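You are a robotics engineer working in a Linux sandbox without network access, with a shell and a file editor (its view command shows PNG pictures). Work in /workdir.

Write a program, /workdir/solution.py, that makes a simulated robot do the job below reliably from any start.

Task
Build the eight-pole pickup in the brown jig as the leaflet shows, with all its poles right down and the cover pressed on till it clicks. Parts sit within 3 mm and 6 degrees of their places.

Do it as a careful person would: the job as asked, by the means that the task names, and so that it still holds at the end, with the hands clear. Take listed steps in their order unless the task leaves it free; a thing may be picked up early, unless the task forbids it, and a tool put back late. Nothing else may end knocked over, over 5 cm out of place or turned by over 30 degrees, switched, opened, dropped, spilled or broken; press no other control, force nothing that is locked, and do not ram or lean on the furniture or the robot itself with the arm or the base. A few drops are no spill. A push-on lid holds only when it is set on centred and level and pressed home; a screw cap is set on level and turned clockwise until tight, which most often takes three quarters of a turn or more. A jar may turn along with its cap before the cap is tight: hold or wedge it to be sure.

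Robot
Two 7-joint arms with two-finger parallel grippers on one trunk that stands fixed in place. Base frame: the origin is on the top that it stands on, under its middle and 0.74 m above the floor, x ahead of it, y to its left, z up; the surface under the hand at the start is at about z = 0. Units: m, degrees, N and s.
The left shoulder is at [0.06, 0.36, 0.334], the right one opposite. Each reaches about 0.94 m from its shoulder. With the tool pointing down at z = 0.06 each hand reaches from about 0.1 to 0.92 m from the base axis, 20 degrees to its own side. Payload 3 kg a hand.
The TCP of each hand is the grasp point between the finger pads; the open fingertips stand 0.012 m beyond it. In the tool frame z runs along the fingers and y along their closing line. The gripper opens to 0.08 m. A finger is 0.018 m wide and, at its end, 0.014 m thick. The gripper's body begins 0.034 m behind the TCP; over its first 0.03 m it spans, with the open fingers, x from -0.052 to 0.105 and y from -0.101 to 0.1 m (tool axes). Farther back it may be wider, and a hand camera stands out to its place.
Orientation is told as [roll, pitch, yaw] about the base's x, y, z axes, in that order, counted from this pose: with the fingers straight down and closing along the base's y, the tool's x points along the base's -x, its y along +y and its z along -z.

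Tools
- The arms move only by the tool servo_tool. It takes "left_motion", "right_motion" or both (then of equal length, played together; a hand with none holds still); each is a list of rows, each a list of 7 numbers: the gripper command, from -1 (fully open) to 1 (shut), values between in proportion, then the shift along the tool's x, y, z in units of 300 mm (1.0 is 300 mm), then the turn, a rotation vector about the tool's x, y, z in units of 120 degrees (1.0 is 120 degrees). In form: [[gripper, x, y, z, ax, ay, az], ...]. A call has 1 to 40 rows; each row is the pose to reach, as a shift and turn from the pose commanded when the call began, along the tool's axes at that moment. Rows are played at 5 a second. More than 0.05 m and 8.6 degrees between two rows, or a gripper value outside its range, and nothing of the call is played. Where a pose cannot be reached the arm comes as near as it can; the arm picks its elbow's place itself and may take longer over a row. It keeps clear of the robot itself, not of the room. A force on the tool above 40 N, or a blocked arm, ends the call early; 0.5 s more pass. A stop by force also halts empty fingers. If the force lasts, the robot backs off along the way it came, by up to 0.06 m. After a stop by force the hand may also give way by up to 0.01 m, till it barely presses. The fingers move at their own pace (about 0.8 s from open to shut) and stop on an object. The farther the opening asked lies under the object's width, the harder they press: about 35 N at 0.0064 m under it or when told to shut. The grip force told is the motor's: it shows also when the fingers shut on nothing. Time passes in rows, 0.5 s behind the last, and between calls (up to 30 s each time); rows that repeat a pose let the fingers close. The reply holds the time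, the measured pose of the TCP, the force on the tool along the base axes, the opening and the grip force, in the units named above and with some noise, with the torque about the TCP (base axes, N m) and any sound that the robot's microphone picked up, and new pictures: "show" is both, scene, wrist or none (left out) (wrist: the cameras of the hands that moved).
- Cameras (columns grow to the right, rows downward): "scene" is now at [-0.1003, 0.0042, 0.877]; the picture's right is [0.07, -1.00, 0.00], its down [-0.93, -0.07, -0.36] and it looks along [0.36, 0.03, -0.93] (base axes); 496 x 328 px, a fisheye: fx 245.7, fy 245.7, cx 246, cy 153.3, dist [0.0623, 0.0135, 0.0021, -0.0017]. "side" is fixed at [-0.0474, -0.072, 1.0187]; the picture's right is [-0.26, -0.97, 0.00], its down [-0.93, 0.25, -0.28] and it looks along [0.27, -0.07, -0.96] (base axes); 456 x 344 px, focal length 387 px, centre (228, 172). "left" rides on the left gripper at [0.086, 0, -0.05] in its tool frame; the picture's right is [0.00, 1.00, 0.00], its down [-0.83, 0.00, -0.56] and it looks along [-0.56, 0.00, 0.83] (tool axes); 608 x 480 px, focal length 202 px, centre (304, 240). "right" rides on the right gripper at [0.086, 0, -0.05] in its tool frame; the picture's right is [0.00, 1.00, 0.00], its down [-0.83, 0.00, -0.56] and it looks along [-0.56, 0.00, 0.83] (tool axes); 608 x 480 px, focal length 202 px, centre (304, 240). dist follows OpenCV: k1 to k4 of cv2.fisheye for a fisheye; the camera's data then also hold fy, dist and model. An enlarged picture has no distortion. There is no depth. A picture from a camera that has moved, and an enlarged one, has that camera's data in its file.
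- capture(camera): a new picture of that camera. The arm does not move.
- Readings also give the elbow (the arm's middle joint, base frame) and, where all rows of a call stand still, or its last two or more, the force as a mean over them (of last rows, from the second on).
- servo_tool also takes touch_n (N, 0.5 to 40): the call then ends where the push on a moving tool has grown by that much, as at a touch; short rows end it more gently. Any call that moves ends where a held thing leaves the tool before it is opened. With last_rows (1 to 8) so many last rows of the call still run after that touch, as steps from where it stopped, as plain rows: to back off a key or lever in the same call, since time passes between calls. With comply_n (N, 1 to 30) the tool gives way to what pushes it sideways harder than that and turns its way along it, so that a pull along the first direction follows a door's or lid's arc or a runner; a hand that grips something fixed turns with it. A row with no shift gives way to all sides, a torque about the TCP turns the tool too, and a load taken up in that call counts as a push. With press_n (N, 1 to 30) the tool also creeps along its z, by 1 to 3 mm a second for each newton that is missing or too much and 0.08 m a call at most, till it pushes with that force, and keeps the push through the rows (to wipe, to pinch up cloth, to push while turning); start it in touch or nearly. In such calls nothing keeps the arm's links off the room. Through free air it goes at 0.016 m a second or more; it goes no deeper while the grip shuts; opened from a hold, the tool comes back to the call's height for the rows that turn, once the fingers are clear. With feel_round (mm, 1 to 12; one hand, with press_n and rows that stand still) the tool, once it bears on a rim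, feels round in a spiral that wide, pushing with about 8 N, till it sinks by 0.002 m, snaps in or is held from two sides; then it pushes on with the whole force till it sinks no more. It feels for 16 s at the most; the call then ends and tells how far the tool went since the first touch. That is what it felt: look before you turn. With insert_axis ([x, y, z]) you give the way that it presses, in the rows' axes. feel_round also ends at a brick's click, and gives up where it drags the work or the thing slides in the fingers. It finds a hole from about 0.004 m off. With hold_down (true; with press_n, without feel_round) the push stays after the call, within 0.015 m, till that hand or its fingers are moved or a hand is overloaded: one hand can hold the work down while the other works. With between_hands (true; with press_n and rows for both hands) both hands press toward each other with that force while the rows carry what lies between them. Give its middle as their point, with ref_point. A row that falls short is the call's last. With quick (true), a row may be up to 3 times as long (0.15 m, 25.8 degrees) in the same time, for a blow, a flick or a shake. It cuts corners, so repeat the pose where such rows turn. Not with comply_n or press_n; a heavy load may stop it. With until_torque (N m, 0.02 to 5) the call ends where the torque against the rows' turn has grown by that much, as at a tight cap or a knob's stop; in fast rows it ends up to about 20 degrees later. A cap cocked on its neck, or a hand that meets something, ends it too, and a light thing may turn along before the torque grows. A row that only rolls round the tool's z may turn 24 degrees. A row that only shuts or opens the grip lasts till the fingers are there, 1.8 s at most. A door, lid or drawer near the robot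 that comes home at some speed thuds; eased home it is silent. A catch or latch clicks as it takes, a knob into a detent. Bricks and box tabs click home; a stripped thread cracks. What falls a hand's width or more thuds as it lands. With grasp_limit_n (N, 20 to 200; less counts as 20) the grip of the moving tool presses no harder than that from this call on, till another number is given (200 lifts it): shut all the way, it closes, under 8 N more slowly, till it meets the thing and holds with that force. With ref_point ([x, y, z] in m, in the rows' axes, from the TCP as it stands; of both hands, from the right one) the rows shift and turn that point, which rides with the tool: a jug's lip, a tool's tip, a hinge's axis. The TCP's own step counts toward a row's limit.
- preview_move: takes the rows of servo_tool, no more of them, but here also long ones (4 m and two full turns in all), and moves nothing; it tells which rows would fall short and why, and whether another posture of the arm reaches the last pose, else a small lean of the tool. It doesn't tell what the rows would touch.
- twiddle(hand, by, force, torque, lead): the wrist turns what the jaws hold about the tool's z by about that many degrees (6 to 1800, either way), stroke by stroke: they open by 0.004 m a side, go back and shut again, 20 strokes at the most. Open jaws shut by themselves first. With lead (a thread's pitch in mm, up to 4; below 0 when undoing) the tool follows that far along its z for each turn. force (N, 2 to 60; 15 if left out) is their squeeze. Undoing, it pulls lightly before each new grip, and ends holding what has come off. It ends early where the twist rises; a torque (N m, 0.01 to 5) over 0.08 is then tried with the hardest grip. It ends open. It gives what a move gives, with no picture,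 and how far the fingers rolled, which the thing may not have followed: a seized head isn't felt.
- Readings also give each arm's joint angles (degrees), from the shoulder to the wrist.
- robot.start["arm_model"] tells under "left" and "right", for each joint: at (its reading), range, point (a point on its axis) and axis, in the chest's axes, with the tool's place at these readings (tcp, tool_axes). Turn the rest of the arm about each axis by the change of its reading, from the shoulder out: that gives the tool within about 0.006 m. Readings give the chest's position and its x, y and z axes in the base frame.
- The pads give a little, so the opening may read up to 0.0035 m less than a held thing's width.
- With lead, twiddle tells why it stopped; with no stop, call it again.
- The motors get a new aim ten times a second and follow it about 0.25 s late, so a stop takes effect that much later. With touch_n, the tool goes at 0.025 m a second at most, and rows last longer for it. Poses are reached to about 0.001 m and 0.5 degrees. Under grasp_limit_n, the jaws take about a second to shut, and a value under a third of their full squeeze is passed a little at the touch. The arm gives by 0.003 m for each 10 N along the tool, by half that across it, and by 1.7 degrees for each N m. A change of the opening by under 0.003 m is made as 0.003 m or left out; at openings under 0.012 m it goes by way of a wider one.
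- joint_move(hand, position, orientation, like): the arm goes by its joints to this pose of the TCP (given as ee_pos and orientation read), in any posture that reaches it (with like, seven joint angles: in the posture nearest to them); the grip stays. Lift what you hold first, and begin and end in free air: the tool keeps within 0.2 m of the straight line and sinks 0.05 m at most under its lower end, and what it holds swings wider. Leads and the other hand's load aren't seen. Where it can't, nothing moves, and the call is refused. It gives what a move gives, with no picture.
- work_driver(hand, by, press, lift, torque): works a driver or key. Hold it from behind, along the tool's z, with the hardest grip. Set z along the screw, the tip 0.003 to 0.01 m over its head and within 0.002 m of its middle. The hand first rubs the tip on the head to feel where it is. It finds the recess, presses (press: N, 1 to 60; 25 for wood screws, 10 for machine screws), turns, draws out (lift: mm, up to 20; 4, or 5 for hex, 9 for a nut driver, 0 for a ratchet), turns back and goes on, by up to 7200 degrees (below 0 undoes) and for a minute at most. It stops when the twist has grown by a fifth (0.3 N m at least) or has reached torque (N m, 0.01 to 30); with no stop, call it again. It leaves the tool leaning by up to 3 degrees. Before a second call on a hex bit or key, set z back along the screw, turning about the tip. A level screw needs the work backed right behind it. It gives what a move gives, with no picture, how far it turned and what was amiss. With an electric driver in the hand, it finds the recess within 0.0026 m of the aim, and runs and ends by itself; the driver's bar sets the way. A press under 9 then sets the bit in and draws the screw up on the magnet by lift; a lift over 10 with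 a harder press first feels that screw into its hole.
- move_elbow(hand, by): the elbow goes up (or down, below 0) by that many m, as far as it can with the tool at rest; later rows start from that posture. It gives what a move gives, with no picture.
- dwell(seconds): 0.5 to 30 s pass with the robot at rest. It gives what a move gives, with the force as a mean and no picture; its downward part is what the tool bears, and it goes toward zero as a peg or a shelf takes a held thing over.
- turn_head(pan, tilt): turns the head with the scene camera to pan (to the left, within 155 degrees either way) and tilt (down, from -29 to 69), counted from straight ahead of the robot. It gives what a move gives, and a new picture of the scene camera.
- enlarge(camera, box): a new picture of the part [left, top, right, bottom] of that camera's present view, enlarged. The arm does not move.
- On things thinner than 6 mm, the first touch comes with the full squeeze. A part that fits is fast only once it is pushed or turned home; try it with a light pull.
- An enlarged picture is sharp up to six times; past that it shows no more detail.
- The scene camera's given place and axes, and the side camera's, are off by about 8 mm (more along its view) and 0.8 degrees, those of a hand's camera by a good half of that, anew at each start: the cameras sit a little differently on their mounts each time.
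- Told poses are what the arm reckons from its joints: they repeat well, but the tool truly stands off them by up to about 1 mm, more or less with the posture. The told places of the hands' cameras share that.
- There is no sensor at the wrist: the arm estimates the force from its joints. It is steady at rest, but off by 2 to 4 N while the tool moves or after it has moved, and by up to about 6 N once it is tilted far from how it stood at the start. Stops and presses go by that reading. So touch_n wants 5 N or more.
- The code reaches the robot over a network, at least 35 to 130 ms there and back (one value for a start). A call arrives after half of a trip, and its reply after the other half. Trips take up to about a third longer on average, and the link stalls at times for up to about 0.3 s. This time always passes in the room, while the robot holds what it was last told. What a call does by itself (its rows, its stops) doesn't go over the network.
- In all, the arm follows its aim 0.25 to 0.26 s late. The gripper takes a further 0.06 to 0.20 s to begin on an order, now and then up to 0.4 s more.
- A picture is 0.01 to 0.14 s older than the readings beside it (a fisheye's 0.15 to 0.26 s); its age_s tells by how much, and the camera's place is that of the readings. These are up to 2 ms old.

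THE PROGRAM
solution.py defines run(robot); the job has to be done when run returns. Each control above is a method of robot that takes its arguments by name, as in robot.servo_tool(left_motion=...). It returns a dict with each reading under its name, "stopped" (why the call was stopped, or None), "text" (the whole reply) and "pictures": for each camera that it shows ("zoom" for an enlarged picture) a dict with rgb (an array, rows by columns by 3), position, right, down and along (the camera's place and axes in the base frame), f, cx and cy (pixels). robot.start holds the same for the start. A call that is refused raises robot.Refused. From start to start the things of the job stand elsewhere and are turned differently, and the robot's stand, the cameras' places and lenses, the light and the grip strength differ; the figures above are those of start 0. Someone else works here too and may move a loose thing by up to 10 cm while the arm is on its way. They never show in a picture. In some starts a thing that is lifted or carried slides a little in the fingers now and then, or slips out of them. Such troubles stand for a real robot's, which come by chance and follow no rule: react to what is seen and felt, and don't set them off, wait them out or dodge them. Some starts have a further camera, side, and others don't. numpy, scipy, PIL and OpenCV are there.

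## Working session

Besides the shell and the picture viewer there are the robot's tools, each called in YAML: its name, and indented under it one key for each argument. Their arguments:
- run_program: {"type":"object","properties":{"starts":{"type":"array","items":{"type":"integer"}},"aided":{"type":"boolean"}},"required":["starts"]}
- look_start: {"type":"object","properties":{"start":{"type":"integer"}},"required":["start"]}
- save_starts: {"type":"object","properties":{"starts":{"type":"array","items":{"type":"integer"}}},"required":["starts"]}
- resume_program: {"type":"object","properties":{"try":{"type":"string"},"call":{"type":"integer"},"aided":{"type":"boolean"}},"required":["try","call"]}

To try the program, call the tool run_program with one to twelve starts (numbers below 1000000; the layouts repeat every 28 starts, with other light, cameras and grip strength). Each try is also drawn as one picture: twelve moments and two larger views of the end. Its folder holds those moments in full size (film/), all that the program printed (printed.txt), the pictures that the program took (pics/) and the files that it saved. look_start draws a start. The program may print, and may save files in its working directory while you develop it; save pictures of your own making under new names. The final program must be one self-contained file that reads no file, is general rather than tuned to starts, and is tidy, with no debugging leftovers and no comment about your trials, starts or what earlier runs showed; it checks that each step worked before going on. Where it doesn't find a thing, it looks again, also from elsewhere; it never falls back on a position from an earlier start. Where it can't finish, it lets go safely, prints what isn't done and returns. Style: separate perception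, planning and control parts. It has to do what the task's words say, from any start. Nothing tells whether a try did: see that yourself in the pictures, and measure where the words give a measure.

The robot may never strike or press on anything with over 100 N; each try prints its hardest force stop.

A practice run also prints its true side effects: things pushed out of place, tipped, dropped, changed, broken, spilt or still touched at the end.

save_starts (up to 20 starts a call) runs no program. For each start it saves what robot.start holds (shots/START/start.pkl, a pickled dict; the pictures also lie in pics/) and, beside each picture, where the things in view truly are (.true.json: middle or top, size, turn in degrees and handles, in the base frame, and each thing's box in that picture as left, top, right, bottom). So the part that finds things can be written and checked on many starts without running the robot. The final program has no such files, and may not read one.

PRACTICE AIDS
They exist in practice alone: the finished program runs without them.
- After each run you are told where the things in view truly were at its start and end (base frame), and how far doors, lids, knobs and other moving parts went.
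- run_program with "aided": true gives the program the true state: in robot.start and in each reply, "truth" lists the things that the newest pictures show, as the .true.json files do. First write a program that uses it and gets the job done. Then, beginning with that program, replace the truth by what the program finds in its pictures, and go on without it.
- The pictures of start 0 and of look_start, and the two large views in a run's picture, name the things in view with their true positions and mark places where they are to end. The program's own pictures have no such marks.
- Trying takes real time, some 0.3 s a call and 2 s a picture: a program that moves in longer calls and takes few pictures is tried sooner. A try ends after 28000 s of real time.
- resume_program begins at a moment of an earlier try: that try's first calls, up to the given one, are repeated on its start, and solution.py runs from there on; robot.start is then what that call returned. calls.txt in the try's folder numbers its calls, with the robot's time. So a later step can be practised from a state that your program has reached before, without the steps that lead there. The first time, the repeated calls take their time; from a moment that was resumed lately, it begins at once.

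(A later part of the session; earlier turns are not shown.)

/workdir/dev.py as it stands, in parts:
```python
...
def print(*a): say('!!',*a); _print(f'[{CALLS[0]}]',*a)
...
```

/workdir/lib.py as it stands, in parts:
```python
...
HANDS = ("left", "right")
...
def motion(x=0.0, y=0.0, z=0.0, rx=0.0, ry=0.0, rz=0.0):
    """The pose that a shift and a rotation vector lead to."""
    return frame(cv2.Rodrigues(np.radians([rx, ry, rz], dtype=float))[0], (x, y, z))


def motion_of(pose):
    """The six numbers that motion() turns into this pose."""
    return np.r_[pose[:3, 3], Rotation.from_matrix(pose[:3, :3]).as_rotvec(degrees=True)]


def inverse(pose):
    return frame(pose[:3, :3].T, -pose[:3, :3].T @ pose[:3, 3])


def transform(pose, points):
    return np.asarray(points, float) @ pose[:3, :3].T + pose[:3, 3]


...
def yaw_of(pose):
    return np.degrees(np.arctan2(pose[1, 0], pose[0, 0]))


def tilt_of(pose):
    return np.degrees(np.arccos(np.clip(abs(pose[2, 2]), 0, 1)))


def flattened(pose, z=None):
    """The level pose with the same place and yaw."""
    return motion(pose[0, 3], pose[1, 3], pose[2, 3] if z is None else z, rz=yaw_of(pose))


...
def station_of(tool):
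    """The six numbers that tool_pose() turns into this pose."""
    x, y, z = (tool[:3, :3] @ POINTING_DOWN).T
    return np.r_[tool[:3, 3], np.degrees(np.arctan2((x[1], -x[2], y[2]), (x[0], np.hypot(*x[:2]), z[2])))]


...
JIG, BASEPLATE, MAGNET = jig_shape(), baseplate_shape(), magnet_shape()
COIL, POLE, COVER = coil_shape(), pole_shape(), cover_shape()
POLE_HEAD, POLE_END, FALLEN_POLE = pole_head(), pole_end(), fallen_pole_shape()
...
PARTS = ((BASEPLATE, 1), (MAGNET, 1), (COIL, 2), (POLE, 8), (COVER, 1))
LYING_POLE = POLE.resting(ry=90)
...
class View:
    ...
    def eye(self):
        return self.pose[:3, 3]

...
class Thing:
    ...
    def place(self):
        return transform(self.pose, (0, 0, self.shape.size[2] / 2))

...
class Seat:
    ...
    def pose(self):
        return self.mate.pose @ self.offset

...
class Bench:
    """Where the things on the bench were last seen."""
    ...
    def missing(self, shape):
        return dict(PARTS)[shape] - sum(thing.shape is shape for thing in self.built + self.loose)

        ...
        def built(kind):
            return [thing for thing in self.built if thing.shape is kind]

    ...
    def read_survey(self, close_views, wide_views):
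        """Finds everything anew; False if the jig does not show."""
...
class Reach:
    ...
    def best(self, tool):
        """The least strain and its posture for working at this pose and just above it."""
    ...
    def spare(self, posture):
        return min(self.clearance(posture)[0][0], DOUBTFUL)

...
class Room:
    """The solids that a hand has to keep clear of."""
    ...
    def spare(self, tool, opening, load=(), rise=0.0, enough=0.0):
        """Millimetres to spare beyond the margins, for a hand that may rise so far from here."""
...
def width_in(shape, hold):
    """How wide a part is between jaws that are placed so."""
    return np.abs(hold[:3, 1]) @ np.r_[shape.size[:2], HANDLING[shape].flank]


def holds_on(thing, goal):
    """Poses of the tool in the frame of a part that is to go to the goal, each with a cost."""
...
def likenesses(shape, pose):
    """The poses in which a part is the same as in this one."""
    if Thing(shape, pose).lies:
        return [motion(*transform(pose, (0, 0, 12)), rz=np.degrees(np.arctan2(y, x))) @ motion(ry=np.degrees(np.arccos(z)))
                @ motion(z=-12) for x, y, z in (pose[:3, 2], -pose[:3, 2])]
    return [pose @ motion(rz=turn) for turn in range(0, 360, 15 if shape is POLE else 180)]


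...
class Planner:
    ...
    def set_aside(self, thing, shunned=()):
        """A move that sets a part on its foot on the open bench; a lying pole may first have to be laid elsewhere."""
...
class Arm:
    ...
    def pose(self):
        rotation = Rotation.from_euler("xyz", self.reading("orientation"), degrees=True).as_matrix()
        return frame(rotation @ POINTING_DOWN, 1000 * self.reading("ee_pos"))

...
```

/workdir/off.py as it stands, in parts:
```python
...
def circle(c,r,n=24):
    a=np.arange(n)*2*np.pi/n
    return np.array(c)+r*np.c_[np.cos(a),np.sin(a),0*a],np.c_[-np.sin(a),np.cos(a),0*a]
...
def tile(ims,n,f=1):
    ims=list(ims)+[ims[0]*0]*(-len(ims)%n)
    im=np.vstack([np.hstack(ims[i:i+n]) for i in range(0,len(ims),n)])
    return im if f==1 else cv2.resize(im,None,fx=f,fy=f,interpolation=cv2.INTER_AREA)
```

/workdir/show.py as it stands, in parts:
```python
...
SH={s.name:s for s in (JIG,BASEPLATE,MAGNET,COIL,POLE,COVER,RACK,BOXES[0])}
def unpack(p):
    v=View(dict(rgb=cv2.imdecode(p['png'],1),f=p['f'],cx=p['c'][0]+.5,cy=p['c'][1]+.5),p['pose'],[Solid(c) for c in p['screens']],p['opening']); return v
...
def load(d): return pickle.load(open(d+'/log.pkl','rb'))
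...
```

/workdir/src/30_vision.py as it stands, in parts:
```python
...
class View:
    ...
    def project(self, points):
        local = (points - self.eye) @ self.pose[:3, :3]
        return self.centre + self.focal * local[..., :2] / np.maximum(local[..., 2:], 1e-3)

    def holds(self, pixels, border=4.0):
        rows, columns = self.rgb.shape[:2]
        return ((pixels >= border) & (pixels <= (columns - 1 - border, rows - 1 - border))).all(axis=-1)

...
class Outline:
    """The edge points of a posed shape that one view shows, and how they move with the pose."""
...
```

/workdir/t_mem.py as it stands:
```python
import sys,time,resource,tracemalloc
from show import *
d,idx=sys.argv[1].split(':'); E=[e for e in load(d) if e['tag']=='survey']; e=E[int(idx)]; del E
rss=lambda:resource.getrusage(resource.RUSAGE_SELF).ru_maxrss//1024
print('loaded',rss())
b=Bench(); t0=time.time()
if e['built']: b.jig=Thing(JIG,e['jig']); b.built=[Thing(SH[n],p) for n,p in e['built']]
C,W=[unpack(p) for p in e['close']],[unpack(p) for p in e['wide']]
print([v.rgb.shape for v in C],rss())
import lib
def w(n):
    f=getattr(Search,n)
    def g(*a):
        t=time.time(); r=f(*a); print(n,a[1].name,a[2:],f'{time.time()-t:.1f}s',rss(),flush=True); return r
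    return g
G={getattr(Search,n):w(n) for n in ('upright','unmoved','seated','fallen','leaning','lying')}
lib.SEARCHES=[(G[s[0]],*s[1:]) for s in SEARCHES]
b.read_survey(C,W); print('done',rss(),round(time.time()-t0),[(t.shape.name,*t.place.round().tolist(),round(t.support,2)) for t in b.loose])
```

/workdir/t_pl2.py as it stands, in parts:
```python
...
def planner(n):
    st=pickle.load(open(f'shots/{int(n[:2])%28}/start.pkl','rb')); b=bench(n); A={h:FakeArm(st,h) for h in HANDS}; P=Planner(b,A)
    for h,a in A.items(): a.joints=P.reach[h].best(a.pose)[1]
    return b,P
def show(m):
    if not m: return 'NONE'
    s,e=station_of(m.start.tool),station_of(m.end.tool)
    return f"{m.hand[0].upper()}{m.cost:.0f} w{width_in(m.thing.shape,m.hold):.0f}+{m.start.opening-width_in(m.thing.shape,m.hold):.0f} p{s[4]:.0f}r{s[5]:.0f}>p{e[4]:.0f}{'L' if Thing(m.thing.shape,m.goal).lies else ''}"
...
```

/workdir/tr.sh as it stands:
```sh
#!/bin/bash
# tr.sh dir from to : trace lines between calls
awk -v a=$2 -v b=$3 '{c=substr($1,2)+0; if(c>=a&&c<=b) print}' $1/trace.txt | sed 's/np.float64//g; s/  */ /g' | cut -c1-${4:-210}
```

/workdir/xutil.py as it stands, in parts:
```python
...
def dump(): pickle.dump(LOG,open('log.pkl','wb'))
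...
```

```bash
cd /workdir && uptime; ./py t_mem.py runs/027_start62:1 | cut -c1-100; ./tr.sh runs/027_start62 0 2000 230 | grep -v "follow\|jump\|sighting" | cut -c1-420 | head -30
```

```text
 22:40:52 up 10:36,  0 users,  load average: 0.90, 0.49, 0.51
loaded 157
[(1440, 1824, 3), (1440, 2432, 3), (1440, 1824, 3), (1440, 1824, 3)] 157
upright cover (1, 260) 2.1s 212
upright baseplate (1, 260) 6.5s 212
upright coil (2, 260) 3.7s 212
upright magnet (1, 260) 3.0s 246
upright pole (8, 260) 4.0s 248
unmoved baseplate (1, 0) 0.0s 248
seated baseplate (1, 0) 0.6s 248
upright baseplate (1, 400) 7.5s 248
fallen baseplate (1, 260) 22.1s 248
done 248 70 [('cover', 353.0, -76.0, 8.0, 0.76), ('coil', 448.0, -84.0, 6.0, 0.66), ('coil', 274.0, 
[8] cal right True [ 3.04 2.02 1.23 -0.13 0.11 -0.09]
[30] cal left True [ 2.42 -3.14 -9.95 -0.13 0.4 0.13]
[45] SURVEY True (324.98,-195.47,0.00) yaw 90.04 tilt [0. 0.] [('cover', 353.0, -76.0, 8.0, 0.77), ('baseplate', 159.0, -87.0, 9.0, 0.69), ('coil', 448.0, -84.0, 6.0, 0.75), ('coil', 274.0, -325.0, 6.0, 0.72), ('magnet', 170.0, -1
[45] MOVE baseplate ('left', 'baseplate', 'seat', 0.6, '[159. -87. 14. 6. -0. 0.]', (57.6), '[ 325. -195. 28. -90. -0. 0.]')
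[49] arrived q [ 72. 20. 5. 144. -6. 16. 88.] planned [ 78. 26. -0. 143. 1. 11. 83.] clear [28.]
[55] fit baseplate sup 0.59 n 343 moved [ 0.32 -0.1 -0.33 -0.21 0.11 0.08] f 565
[58] !! DROP 0 [ 314. -188. 53. -84. 0. -0.]
[63] !! Setback: the left arm was stopped on its way, or its load has slipped.
[116] SURVEY True (324.98,-195.47,0.00) yaw 90.04 tilt [0. 0.] [('cover', 353.0, -76.0, 8.0, 0.77), ('coil', 448.0, -84.0, 6.0, 0.67), ('coil', 274.0, -325.0, 6.0, 0.64), ('magnet', 170.0, -179.0, 3.0, 0.59), ('pole', 375.0, -169.
[116] MOVE baseplate None
[116] !! Setback: no baseplate is found where it can be taken.
[170] SURVEY True (324.98,-195.47,0.00) yaw 90.04 tilt [0. 0.] [('cover', 353.0, -76.0, 8.0, 0.61), ('coil', 274.0, -325.0, 6.0, 0.66), ('coil', 449.0, -83.0, 6.0, 0.63), ('magnet', 170.0, -179.0, 3.0, 0.62), ('pole', 459.0, -360.
[170] MOVE baseplate None
[170] !! Setback: no baseplate is found where it can be taken.
[224] SURVEY True (324.98,-195.47,0.00) yaw 90.04 tilt [0. 0.] [('cover', 353.0, -76.0, 8.0, 0.62), ('coil', 274.0, -325.0, 6.0, 0.67), ('coil', 449.0, -84.0, 6.0, 0.62), ('magnet', 170.0, -179.0, 3.0, 0.69), ('pole', 227.0, -222.
[224] MOVE baseplate None
[224] !! Setback: no baseplate is found where it can be taken.
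[275] SURVEY True (324.98,-195.47,0.00) yaw 90.04 tilt [0. 0.] [('cover', 353.0, -76.0, 8.0, 0.76), ('coil', 448.0, -84.0, 6.0, 0.71), ('coil', 274.0, -325.0, 6.0, 0.67), ('magnet', 170.0, -179.0, 3.0, 0.62), ('pole', 227.0, -222.
[275] MOVE baseplate None
[275] !! Setback: no baseplate is found where it can be taken.
[329] SURVEY True (324.98,-195.47,0.00) yaw 90.04 tilt [0. 0.] [('cover', 353.0, -76.0, 8.0, 0.64), ('coil', 274.0, -325.0, 6.0, 0.69), ('coil', 448.0, -83.0, 6.0, 0.61), ('magnet', 170.0, -179.0, 3.0, 0.68), ('pole', 367.0, -300.
[329] MOVE baseplate None
[329] !! Setback: no baseplate is found where it can be taken.
[383] SURVEY True (324.98,-195.47,0.00) yaw 90.04 tilt [0. 0.] [('cover', 353.0, -76.0, 8.0, 0.72), ('coil', 274.0, -325.0, 6.0, 0.71), ('coil', 448.0, -83.0, 6.0, 0.67), ('magnet', 170.0, -179.0, 3.0, 0.69), ('pole', 390.0, -348.
[383] MOVE baseplate None
[383] !! Setback: no baseplate is found where it can be taken.
[434] SURVEY True (324.98,-195.47,0.00) yaw 90.04 tilt [0. 0.] [('cover', 353.0, -75.0, 8.0, 0.67), ('coil', 449.0, -83.0, 6.0, 0.64), ('coil', 274.0, -325.0, 6.0, 0.6), ('magnet', 170.0, -179.0, 3.0, 0.56), ('pole', 367.0, -300.0
[434] MOVE baseplate None
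[434] !! Setback: no baseplate is found where it can be taken.
[488] SURVEY True (324.98,-195.47,0.00) yaw 90.04 tilt [0. 0.] [('cover', 353.0, -76.0, 8.0, 0.65), ('coil', 274.0, -325.0, 6.0, 0.69), ('coil', 449.0, -83.0, 6.0, 0.62), ('magnet', 170.0, -179.0, 3.0, 0.63), ('pole', 367.0, -300.
```

```bash
cd /workdir && cat > t_b.py <<'E'
# t_b.py runs/DIR:idx name  -> benches/name.pkl + crop picture round a point
import sys,time,off
from show import *
def save(n,b):
    pickle.dump(dict(jig=b.jig.pose,built=[(t.shape.name,t.pose) for t in b.built],loose=[(t.shape.name,t.pose) for t in b.loose],fixtures=[(t.shape.size,t.pose) for t in b.fixtures],leaflets=[t.pose for t in b.leaflets],guitar=[s.corners for s in b.guitar]),open(f'benches/{n}.pkl','wb'))
def entry(a):
    d,idx=a.split(':'); return [e for e in load(d) if e['tag']=='survey'][int(idx)]
def bench_of(e):
    b=Bench(); b.jig=Thing(JIG,e['jig']); b.built=[Thing(SH[n],p) for n,p in e['built']]
    for t in b.built:
        if t.shape is POLE: t.mate=min((c for c in b.built if c.shape is COIL),key=lambda c:abs(transform(inverse(c.pose),t.place)[1]))
        else: t.mate=b.jig if t.shape is BASEPLATE else b.built[0]
    return b
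def crops(V,things,p,half=130,k=2):
    ims=[]
    for v in V:
        u=v.project(np.array(p,float)); 
        if not v.holds(u,20): continue
        im=cv2.warpAffine(v.rgb[:,:,::-1],np.array([[k,0,k*(half-u[0])],[0,k,k*(half-u[1])]],float),(2*k*half,2*k*half),flags=cv2.INTER_CUBIC)
        for t in things:
            for q in Outline(v,FALLEN_POLE if t.lies else t.shape,t.pose).pixels[::2]: cv2.circle(im,tuple(((q-u+half)*k*16).astype(int).tolist()),12,(0,255,0),-1,cv2.LINE_AA,4)
        ims.append(im)
    return ims
if __name__=='__main__':
    ims=[]
    for a in sys.argv[1:]:
        a,n,xy=a.split('='); e=entry(a); b=bench_of(e); C=[unpack(p) for p in e['close']]; b.read_survey(C,[unpack(p) for p in e['wide']]); save(n,b)
        F=[t for t in b.loose if t.has_fallen]
        print(n,[(t.shape.name,t.place.round().tolist(),round(tilt_of(t.pose)),round(t.support,2)) for t in F],'missing',[s.name for s,_ in PARTS if b.missing(s)])
        ims+=crops(C,F,[*map(float,xy.split(',')),12],110)[-3:]
    cv2.imwrite('v/a.png',off.tile(ims,3))
E
for s in 64 65; do ./tr.sh runs/027_start$s 0 3000 230 | grep "SURVEY\|!!\|MOVE" | cut -c1-110 | head -24; done
```

```text
[45] SURVEY True (326.08,-195.93,0.00) yaw 89.91 tilt [0. 0.] [('cover', 337.0, -61.0, 8.0, 0.7), ('baseplate'
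[45] MOVE baseplate ('left', 'baseplate', 'seat', 0.3, '[ 112. -164. 14. -118. -0. 0.]', (57.6), '[ 326. -196.
[66] MOVE magnet ('left', 'magnet', 'seat', 6.3, '[ 150. -246. 18. -107. -27. 0.]', (22.8), '[ 326. -173. 38. 
[81] !! DROP 1 [ 326. -174. 59. -90. -27. -0.]
[86] !! Setback: the left arm was stopped on its way, or its load has slipped.
[144] SURVEY True (325.40,-195.56,0.00) yaw 89.97 tilt [-0. -0.] [('cover', 336.0, -61.0, 8.0, 0.74), ('coil',
[183] !! Setback: the magnet does not sit right.
[244] SURVEY True (324.94,-195.41,-0.00) yaw 90.00 tilt [0. 0.02] [('cover', 336.0, -61.0, 8.0, 0.62), ('coil'
[244] MOVE magnet None
[244] !! Setback: no magnet is found where it can be taken.
[298] SURVEY True (324.94,-195.41,-0.00) yaw 90.00 tilt [0. 0.02] [('cover', 336.0, -61.0, 8.0, 0.64), ('coil'
[298] MOVE magnet None
[298] !! Setback: no magnet is found where it can be taken.
[352] SURVEY True (324.94,-195.41,-0.00) yaw 90.00 tilt [0. 0.02] [('cover', 336.0, -61.0, 8.0, 0.74), ('coil'
[352] MOVE magnet None
[352] !! Setback: no magnet is found where it can be taken.
[406] SURVEY True (324.94,-195.41,-0.00) yaw 90.00 tilt [0. 0.02] [('cover', 336.0, -61.0, 8.0, 0.62), ('coil'
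[406] MOVE magnet None
[406] !! Setback: no magnet is found where it can be taken.
[460] SURVEY True (324.94,-195.41,-0.00) yaw 90.00 tilt [0. 0.02] [('cover', 336.0, -61.0, 8.0, 0.64), ('coil'
[460] MOVE magnet None
[460] !! Setback: no magnet is found where it can be taken.
[514] SURVEY True (324.94,-195.41,-0.00) yaw 90.00 tilt [0. 0.02] [('cover', 336.0, -61.0, 8.0, 0.72), ('coil'
[514] MOVE magnet None
[45] SURVEY True (325.34,-195.96,0.00) yaw 90.06 tilt [0. 0.] [('cover', 365.0, -75.0, 8.0, 0.65), ('baseplate
[45] MOVE baseplate ('left', 'baseplate', 'seat', 1.0, '[ 105. -188. 15. -92. -10. 0.]', (57.6), '[ 325. -196.
[73] MOVE magnet ('left', 'magnet', 'seat', 0.5, '[ 334. -351. 15. -148. -0. 0.]', (22.8), '[ 325. -195. 35. -
[101] MOVE coil ('left', 'coil', 'seat', 5.6, '[ 242. -376. 20. -59. 10. 0.]', (33.5), '[ 313. -215. 49. -90. 
[124] MOVE coil ('left', 'coil', 'drag', 3.2, '[ 456. -108. 26. -13. -12. 0.]', 36.0, '[ 441. -103. 26. 37. -1
[132] MOVE coil ('left', 'coil', 'seat', 0.7, '[ 428. -103. 19. -37. -0. 0.]', (33.5), '[ 337. -185. 47. -90. 
[142] !! DROP 3 [ 337. -185. 62. -90. -0. 0.]
[147] !! Setback: the left arm was stopped on its way, or its load has slipped.
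[203] SURVEY True (324.98,-194.93,-0.00) yaw 90.10 tilt [0.01 0.01] [('cover', 364.0, -74.0, 8.0, 0.65), ('pol
[203] MOVE coil None
[203] !! Setback: no coil is found where it can be taken.
[257] SURVEY True (324.98,-194.93,-0.00) yaw 90.10 tilt [0.01 0.01] [('cover', 364.0, -74.0, 8.0, 0.56), ('pol
[257] MOVE coil None
[257] !! Setback: no coil is found where it can be taken.
[311] SURVEY True (324.98,-194.93,-0.00) yaw 90.10 tilt [0.01 0.01] [('cover', 364.0, -74.0, 8.0, 0.61), ('pol
[311] MOVE coil None
[311] !! Setback: no coil is found where it can be taken.
[365] SURVEY True (324.98,-194.93,-0.00) yaw 90.10 tilt [0.01 0.01] [('cover', 364.0, -74.0, 8.0, 0.69), ('pol
[365] MOVE coil None
[365] !! Setback: no coil is found where it can be taken.
[419] SURVEY True (324.98,-194.93,-0.00) yaw 90.10 tilt [0.01 0.01] [('cover', 364.0, -74.0, 8.0, 0.59), ('pol
[419] MOVE coil ('left', 'coil', 'relay', 0.5, '[ 360. -197. 36. -90. 1. -18.]', (33.5), '[ 200. -175. 19. -13
[428] !! Setback: the fingers do not get hold of the coil.
[484] SURVEY True (324.98,-194.93,-0.00) yaw 90.10 tilt [0.01 0.01] [('cover', 364.0, -74.0, 8.0, 0.67), ('pol
```

```bash
cd /workdir && ./py t_b.py runs/027_start62:1=62a=263,-177 runs/027_start64:2=64a=325,-194 runs/027_start65:1=65a=377,-164
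```

```text
62a [('baseplate', [263.0, -177.0, 16.0], 19, 0.69)] missing []
64a [('magnet', [325.0, -195.0, 23.0], 19, 0.65)] missing []
65a [('pole', [375.0, -228.0, 5.0], 90, np.float32(0.49)), ('pole', [405.0, -161.0, 5.0], 90, np.float32(0.45))] missing ['coil']
```

View /workdir/v/a.png

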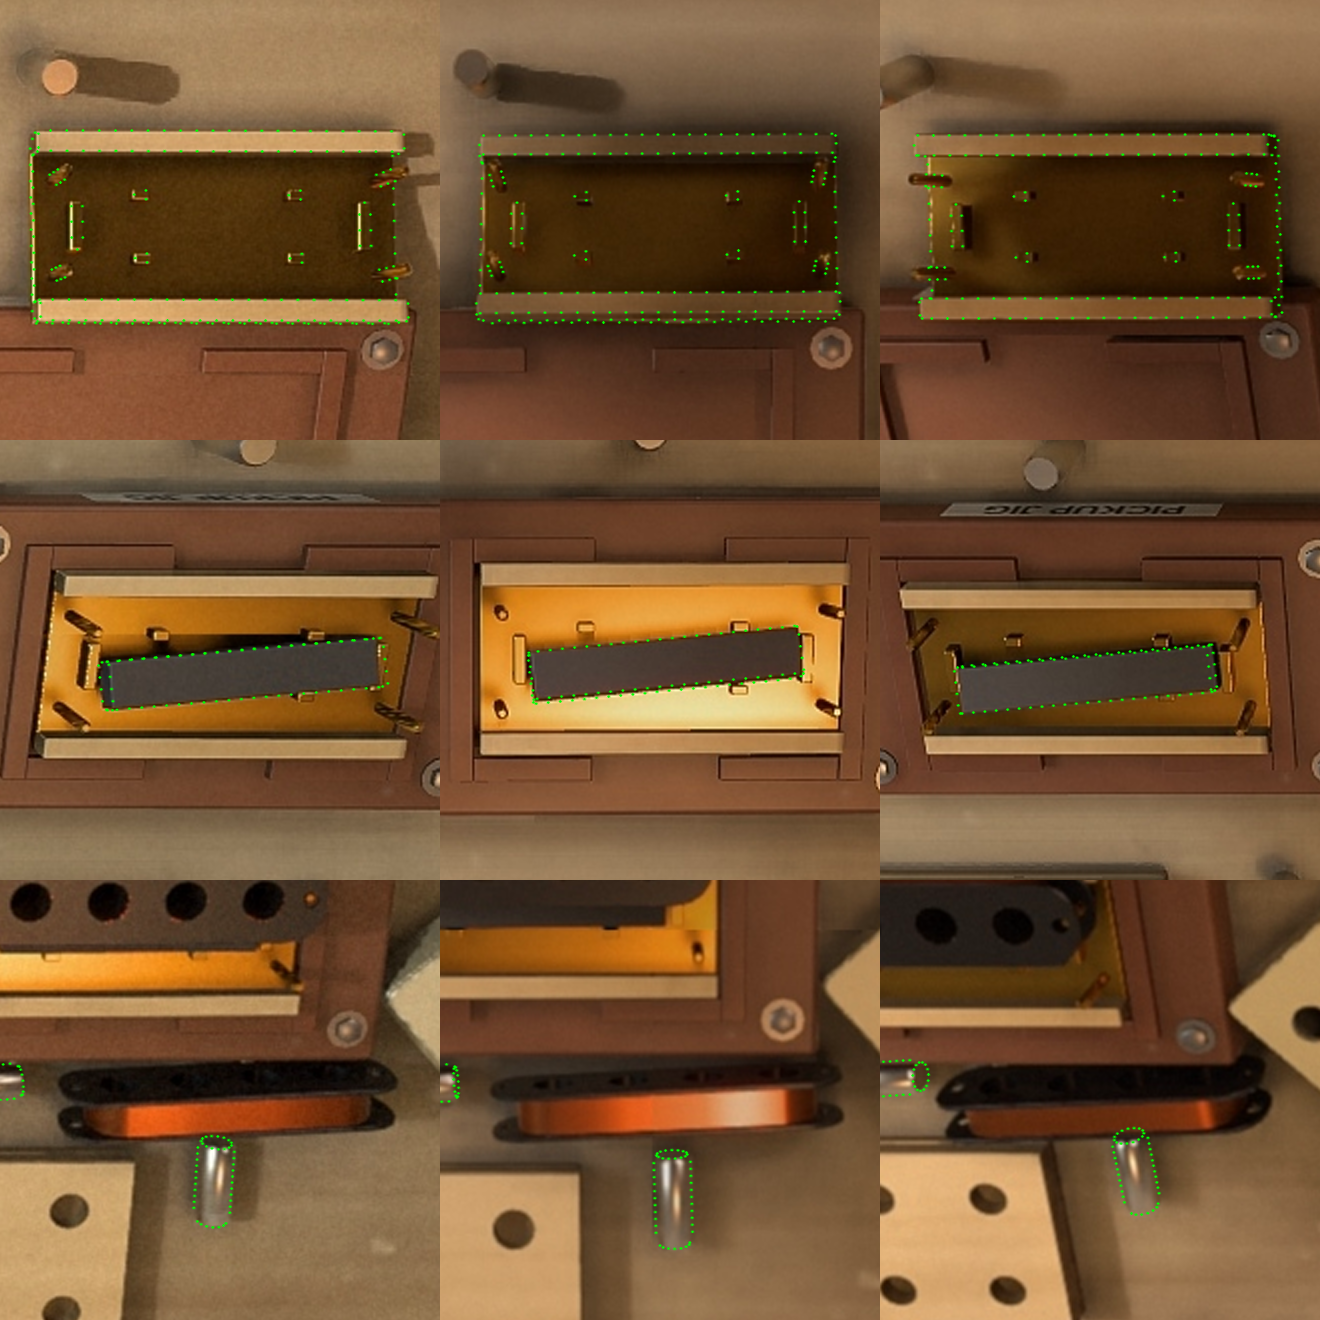

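```bash
cd /workdir && cat > q4.py <<'E'
from t_pl2 import *
for a in sys.argv[1:]:
    n,xy=a.split('='); xy=[*map(float,xy.split(','))]
    b,P=planner(n); th=min(b.loose,key=lambda t:np.linalg.norm(t.place[:2]-xy))
    room=Room(b,[th]); print(n,th.shape.name,motion_of(inverse(flattened(th.pose))@th.pose),th.pose[:3,3],yaw_of(th.pose))
    goal=motion(200,-200)@(LYING_POLE if th.shape is POLE else np.eye(4)); R=[]
    for c,h in holds_on(th,goal):
        for p in likenesses(th.shape,th.pose):
            t=p@h; sp=room.spare(t,width_in(th.shape,h)+4.5,rise=25.,enough=3); st=min(P.reach[k].best(t)[0] for k in HANDS)
            R.append((round(sp,1),round(st,1),round(c,1),station_of(t).round().tolist()))
    print(len(R),'reachable best room',*sorted([r for r in R if r[1]<18],reverse=True)[:3],'roomy',*sorted([r for r in R if r[0]>=0],key=lambda r:r[1]+r[2])[:3],sep='\n  ')
    t0=time.time(); print('set_aside',show(P.set_aside(th)),round(time.time()-t0))
E
./py q4.py 62a=263,-177 64a=325,-194 | sed 's/np.float64//g'
```

```text
62a baseplate [  0.   0.   0. -19.   0.   0.] [ 266. -178.    8.] 90.02315053874163
1944
  reachable best room
  ((-0.0), (1.5), 2.2, [261.0, -171.0, 23.0, 79.0, 29.0, -22.0])
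  ((-0.0), (0.6), 4.0, [261.0, -177.0, 23.0, 75.0, 38.0, -24.0])
  ((-0.0), (0.2), 2.5, [261.0, -152.0, 22.0, 93.0, -9.0, -19.0])
  roomy
  ((-0.0), (0.2), 0.9, [261.0, -171.0, 23.0, 83.0, 19.0, -20.0])
  ((-0.0), (0.1), 2.5, [261.0, -162.0, 23.0, 97.0, -19.0, -20.0])
  ((-0.0), (0.2), 2.5, [261.0, -152.0, 22.0, 93.0, -9.0, -19.0])
set_aside NONE 1
64a magnet [  0.   0.   0. -19.  -0.  -0.] [ 326. -195.   21.] 95.4679352920271
1386
  reachable best room
  ((-0.9), (0.0), 5.2, [327.0, -218.0, 33.0, -85.0, 0.0, -1.0])
  ((-0.9), (0.0), 5.2, [323.0, -172.0, 33.0, -85.0, 0.0, -1.0])
  ((-0.9), (0.0), 4.3, [327.0, -211.0, 33.0, -85.0, 0.0, -1.0])
  roomy
set_aside NONE 1
```

```bash
cd /workdir && ./tr.sh runs/027_start64 144 183 200 | grep -v "jump\|sighting" | cut -c1-170; ./py - <<'E'
from t_b import *
for i in (1,2):
    e=entry(f'runs/027_start64:{i}'); print([(n,motion_of(inverse(e['built'][0][1])@p)) for n,p in e['loose'] if n=='magnet'])
E
./tr.sh runs/027_start63 0 3000 200 | grep -v "jump\|sighting\|SURV" | cut -c1-170 | awk '/DROP/{p=1} p&&n++<42'
```

```text
[144] SURVEY True (325.40,-195.56,0.00) yaw 89.97 tilt [-0. -0.] [('cover', 336.0, -61.0, 8.0, 0.74), ('coil', 216.0, -274.0, 6.0, 0.63), ('coil', 326.0, -367.0, 6.0, 0.6
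[145] SHORT 7 [ 326. -196. 86. 180. -0. 0.] row 5, 6, 7 (row 5: the arm would meet the robot's body; short by 0.019 m and 84.0 degrees; another posture of the arm reaches
[146] SHORT 12 [ 326. -196. 86. 180. -0. 0.] row 8, 9, 10, 11, 12 (row 8: the arm would meet the robot's body; short by 0.012 m and 71.0 degrees; another posture of the a
[151] l follow t=170 [ 325.8 -195.8 52.7 179.9 0.1 -0.1] err [ 0.04 0.26 -0. ] F [-1. -0.7 0.9] w 27.1 
[151] arrived q [ 65. 36. -0. 112. 0. 32. -116.] planned [ 66. 39. -2. 111. 2. 31. -117.] clear [135.]
[153] seated_fit magnet sup 0.55 n 152 moved [-0.87 -1.23 2.29 4.01 3.52 6.71] f 746
[153] SITS magnet False rel [0. 0. 0.]
[155] l follow t=173 [ 325. -195.4 52.7 179.4 0.1 -0.1] err [ 0.2 -0.39 -0. ] F [-0.6 -0.8 1.7] w 27.1 
[155] arrived q [ 65. 36. -0. 112. -0. 32. -116.] planned [ 65. 38. -1. 111. 1. 30. -117.] clear [135.]
[156] l follow t=175 [ 325. -195.4 52.7 179.4 0.1 -0.1] err [ 0.18 -0.35 -0. ] F [-0.4 -0.8 1.6] w 22.1 
[157] l follow t=176 [ 324.9 -195.2 40.1 179.3 0.1 -0. ] err [ 0.1 -0.19 7.9 ] F [-0.9 -1.7 1. ] w 22.1 {'touch_n': 6.0} NO stopped in row 6 (left hand): the force on the
[158] l follow t=178 [ 324.9 -195.1 39.9 179.4 0.1 -0.1] err [ 0.1 -0.09 7.7 ] F [-2. -1.6 -0.4] w 22.1 {'touch_n': 6.0} NO stopped in row 2 (left hand): the force on the
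[159] l follow t=181 [ 325.5 -195.8 38.3 179.4 0.4 0.3] err [ 0.6 -0.7 -1.6] F [ 0.9 -0.5 4.2] w 22.1 {'press_n': 6.0} 
[160] l follow t=182 [ 324.9 -195.3 49. 179.4 0.1 -0.1] err [-0.6 0.42 -3.69] F [-2. -2.1 -1.7] w 22.1 
[161] l follow t=184 [ 324.9 -195.3 49. 179.4 0.1 -0.1] err [-0. 0. 0.] F [-1.9 -2.1 -1.7] w 27.1 
[163] seated_fit magnet sup 0.47 n 128 moved [-0.97 -0.15 0.3 -2.21 2.03 6.06] f 725
[163] SITS magnet False rel [0. 0. 0.]
[165] l follow t=187 [ 324.8 -196.5 52.5 179.9 -0.1 0.3] err [-0.29 -0.31 -0.21] F [-1.9 -0.3 -1.8] w 27.1 
[165] arrived q [ 64. 36. 1. 112. -1. 32. -115.] planned [ 66. 39. -2. 111. 2. 31. -117.] clear [134.]
[166] l follow t=188 [ 324.9 -196.5 52.4 179.9 -0.1 0.3] err [-0.04 -0.16 -0.21] F [-1.8 -0.4 -1.9] w 22.1 
[167] l follow t=190 [ 325.4 -196.7 38.4 179.9 -0.1 0.4] err [ 0.31 -0.51 6.2 ] F [-0.8 -0.1 1.8] w 22.1 {'touch_n': 6.0} NO stopped in row 6 (left hand): the force on th
[168] l follow t=192 [ 325.2 -196.2 38.2 179.9 0.3 0.2] err [ 0.11 -0.01 6. ] F [-0.3 0. -0.7] w 22.1 {'touch_n': 6.0} NO stopped in row 3 (left hand): the force on the t
[169] l follow t=196 [ 326.3 -197.7 38.1 179.9 0.5 0.7] err [ 1.1 -1.5 -0.1] F [-0.1 -3.3 7.1] w 22.3 {'press_n': 6.0} 
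[170] l follow t=197 [ 325.2 -195.8 49.1 179.9 0.3 0.2] err [-1.1 1.72 -3.79] F [-0.8 -1.6 -2.1] w 22.1 
[171] l follow t=199 [ 325.2 -195.9 49.1 179.9 0.3 0.2] err [ 0. -0.1 0. ] F [-0.9 -1.4 -2.2] w 27.1 
[173] seated_fit magnet sup 0.54 n 111 moved [-2.72 -0.18 0.59 -7.83 0.23 3.43] f 727
[173] SITS magnet False rel [0. 0. 0.]
[175] l follow t=201 [ 325.7 -194.8 53. 179.9 -0.2 0. ] err [0.29 0.23 0.28] F [-2.2 -1.3 -2.1] w 27.1 
[175] arrived q [ 63. 36. 2. 112. -2. 32. -115.] planned [ 66. 38. -2. 111. 2. 31. -117.] clear [135.]
[176] l follow t=203 [ 325.7 -194.8 52.9 179.9 -0.2 0. ] err [0.14 0.12 0.04] F [-2.4 -1.2 -2.1] w 22.1 
[177] l follow t=205 [ 325.9 -195.8 38.5 179.9 -0.2 0. ] err [ 0.49 -0.76 6.3 ] F [-1.6 -0.8 0.5] w 22.1 {'touch_n': 6.0} NO stopped in row 6 (left hand): the force on th
[178] l follow t=206 [ 325.9 -195.9 38.4 179.9 -0. 0.2] err [ 0.49 -0.86 6.2 ] F [-0.2 -1.5 0.4] w 22.1 {'touch_n': 6.0} NO stopped in row 3 (left hand): the force on the
[179] l follow t=210 [ 327.3 -197. 38.1 180. 0.2 0.6] err [ 1.4 -1.1 -0.3] F [ 1.6 -0.5 6.4] w 22.3 {'press_n': 6.0} 
[180] l follow t=211 [ 325.7 -196.1 49.5 179.9 -0. 0.2] err [-1.6 0.75 -3.31] F [-1.5 -0.1 -3. ] w 22.1 
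[181] l follow t=213 [ 325.7 -196. 49.6 179.9 -0. 0.2] err [-0. 0.1 0.1] F [-1.4 -0.3 -3.2] w 27.1 
[183] seated_fit magnet sup 0.44 n 140 moved [ 1.75 2.37 -1.28 -11.12 -0.49 2.34] f 730
[183] SITS magnet False rel [0. 0. 0.]
[183] !! Setback: the magnet does not sit right.
[('magnet', array([   0.4 ,    1.85,    6.24,    6.26,   -4.91, -172.85]))]
[('magnet', array([   0.01,    1.66,    6.55,   -1.5 ,   28.32, -172.19]))]
[294] !! DROP 2 [ 314. -195. 60. -90. -0. 0.]
[295] l follow t=370 [ 313.9 -195.2 60.2 -89.7 -0.1 0.1] err [-0.2 0. 0. ] F [-0.1 -0.2 0.7] w 0.0 
[296] l follow t=371 [ 313.9 -195.2 60.2 -89.7 -0.1 0.1] err [-0.2 0. 0. ] F [-0.1 -0.2 0.6] w 0.0 
[297] l follow t=373 [ 313.9 -195.2 60.2 -89.7 -0.1 0.1] err [-0.2 0. 0. ] F [-0.1 -0.2 0.7] w 34.1 
[298] l follow t=375 [ 313.7 -196.2 74. -89.7 -0.1 0.1] err [-0.38 -1. 0.24] F [ 0.3 -0.1 -0.6] w 34.1 
[299] l follow t=376 [ 313.5 -196.1 98.9 -89.7 -0.1 0.2] err [-0.51 -0.73 0.1 ] F [1. 1.2 1.2] w 34.1 
[299] !! Setback: the left arm was stopped on its way, or its load has slipped.
[301] l follow t=379 [ 279.7 -100.2 330.1 0.2 0.1 0.2] err [-0.3 -0.2 0.1] F [ 0.1 -1.2 -0.1] w 34.1 
[355] MOVE coil ('left', 'coil', 'drag', 0.0, '[ 260. -180. 24. -173. -0. 0.]', 36.0, '[ 248. -173. 24. -173. -0. 0.]')
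[357] l follow t=431 [ 259.6 -180.4 52.8 -172.6 -0.2 0.1] err [-0.34 -0.12 0.3 ] F [0.7 0.3 0.7] w 37.0 
[357] arrived q [ 54. 33. 15. 120. -16. 29. -92.] planned [ 72. 35. -2. 119. 3. 25. -105.] clear [97.]
[359] l follow t=434 [ 260.6 -179.7 24.3 -172.6 -0.2 0. ] err [ 0.67 -0.18 3.3 ] F [ 0.5 -0.1 0.7] w 37.0 {'touch_n': 6.0} NO stopped in row 9 (left hand): the force on t
[360] l follow t=435 [ 260.6 -179.8 24.3 -172.6 -0.2 0. ] err [ 0.67 -0.28 3.3 ] F [0.3 0. 0.7] w 37.0 {'touch_n': 6.0} NO stopped in row 2 (left hand): the force on the 
[361] l follow t=437 [ 249.7 -174.8 24.4 -172.6 0.1 0. ] err [ 1.88 -1.52 0.1 ] F [ 3.9 -1. 7.3] w 36.7 {'press_n': 8.0} 
[362] l follow t=438 [ 247.7 -173.3 48.3 -172.6 -0. 0.1] err [-2. 1.5 -4.22] F [ 0.2 -0.4 -1.3] w 37.0 
[363] MOVE coil ('left', 'coil', 'seat', 0.6, '[ 248. -166. 19. -83. -0. 0.]', (33.5), '[ 314. -186. 47. -90. -0. 0.]')
[365] l follow t=442 [ 247.8 -165.7 52.3 -82.7 0. 0.1] err [ 0.25 -0.01 -0.2 ] F [-0.5 -0.8 0.7] w 34.1 
[365] arrived q [ 73. 30. -2. 124. 2. 26. -14.] planned [ 71. 34. -1. 123. 1. 23. -13.] clear [76.]
[368] l follow t=444 [ 247.2 -165.2 27.7 -82.8 0. 0.1] err [-0.13 0.37 0.2 ] F [0.4 0.3 1. ] w 34.1 
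[369] l follow t=446 [ 247.3 -165.5 18.7 -82.3 -0. 0. ] err [-0.04 0.07 -0.3 ] F [ 0.9 -0.2 1.1] w 34.1 {'touch_n': 8.0} 
[370] l follow t=448 [ 247.3 -165.5 18.8 -82.3 -0. 0.1] err [-0.03 0.05 -0.13] F [ 0.8 -0.3 1.3] w 21.1 
[371] fit coil sup 0.39 n 210 moved [ 0.48 -0.09 -0.07 -0.04 0.03 0.06] f 709
[372] l follow t=450 [ 247.2 -165.2 59.6 -82.3 -0. 0.1] err [-0.13 0.35 -0.23] F [-0.3 -0.5 -0.3] w 21.1 
[374] l follow t=451 [ 314.2 -186. 59.9 -89.9 -0.1 -0.2] err [ 0.18 -0.09 0.07] F [-1.1 -0.9 -0.7] w 21.1 
[374] arrived q [ 67. 34. -2. 115. 2. 32. -26.] planned [ 65. 35. -0. 115. 0. 30. -25.] clear [109.]
[376] fit coil sup 0.42 n 212 moved [ 0.01 -0.04 -0.01 -0.06 0.01 -0.07] f 587
[377] l follow t=453 [ 313.7 -186.1 52.6 -89.9 -0.1 -0.2] err [-0.12 0.16 -0.69] F [-0.5 -0.3 1.2] w 21.1 
[378] l follow t=455 [ 313.7 -186.3 40.9 -89.9 -0.1 -0.2] err [-0.12 -0.04 4.11] F [-0.3 -0.2 1.2] w 21.1 {'touch_n': 6.0} NO stopped in row 6 (left hand): the force on t
[379] l follow t=456 [ 313.9 -186.4 40.9 -89.9 -0.1 -0.2] err [ 0.08 -0.14 4.11] F [0. 0.1 1. ] w 21.1 {'touch_n': 6.0} NO stopped in row 3 (left hand): the force on the 
[379] ENTER coil True lift 0.0 off [ 0.08 -0.14 0.11]
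[380] l follow t=458 [ 313.9 -186.4 40.9 -89.9 -0.1 -0.2] err [0. 0. 0.] F [0. 0.1 0.3] w 29.0 
[381] l follow t=460 [ 313.9 -186.2 55.1 -89.9 -0.1 -0.2] err [-0.05 0.2 0.29] F [-0.1 -0.4 -1.2] w 29.0 
[383] seated_fit coil sup 0.44 n 297 moved [ 0.42 -0.06 0.28 0.08 0.12 0.04] f 675
[383] SITS coil True rel [ 0.79 -0.06 -0. ]
[383] MOVE coil ('left', 'coil', 'drag', 0.0, '[ 442. -131. 24. 17. -0. 0.]', 36.0, '[ 428. -131. 24. 42. -0. 0.]')
[385] l follow t=466 [ 441.6 -130.9 54.1 16.8 -0.1 -0. ] err [-0.17 0.12 -0.4 ] F [-0.2 -0.1 -0.5] w 36.0 
[385] arrived q [ 74. 40. -22. 109. 24. 36. 53.] planned [ 54. 41. -2. 109. 3. 31. 67.] clear [108.]
[387] l follow t=469 [ 441.6 -131.3 24.2 16.7 -0.1 0. ] err [-0.13 -0.76 3.2 ] F [-0.5 0.2 1.4] w 36.0 {'touch_n': 6.0} NO stopped in row 10 (left hand): the force on the
[388] l follow t=470 [ 441.5 -131.3 24.2 16.7 -0.1 0. ] err [-0.23 -0.76 3.2 ] F [-0.7 0. 1. ] w 36.0 {'touch_n': 6.0} NO stopped in row 2 (left hand): the force on the t
[389] l follow t=472 [ 429.9 -131.4 24.4 41.8 -0.1 -0. ] err [ 2.13 -0.38 0.2 ] F [3. 0.5 7.6] w 36.0 {'press_n': 8.0} 
[390] l follow t=474 [ 427.8 -131.2 49.8 41.8 -0.1 -0. ] err [-2.1 0.2 -4.71] F [ 0.3 0. -0.5] w 36.0 
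[391] MOVE coil ('left', 'coil', 'seat', 2.1, '[ 423. -123. 21. 128. 20. -0.]', (33.5), '[ 337. -206. 50. -90. 20. 0.]')
```

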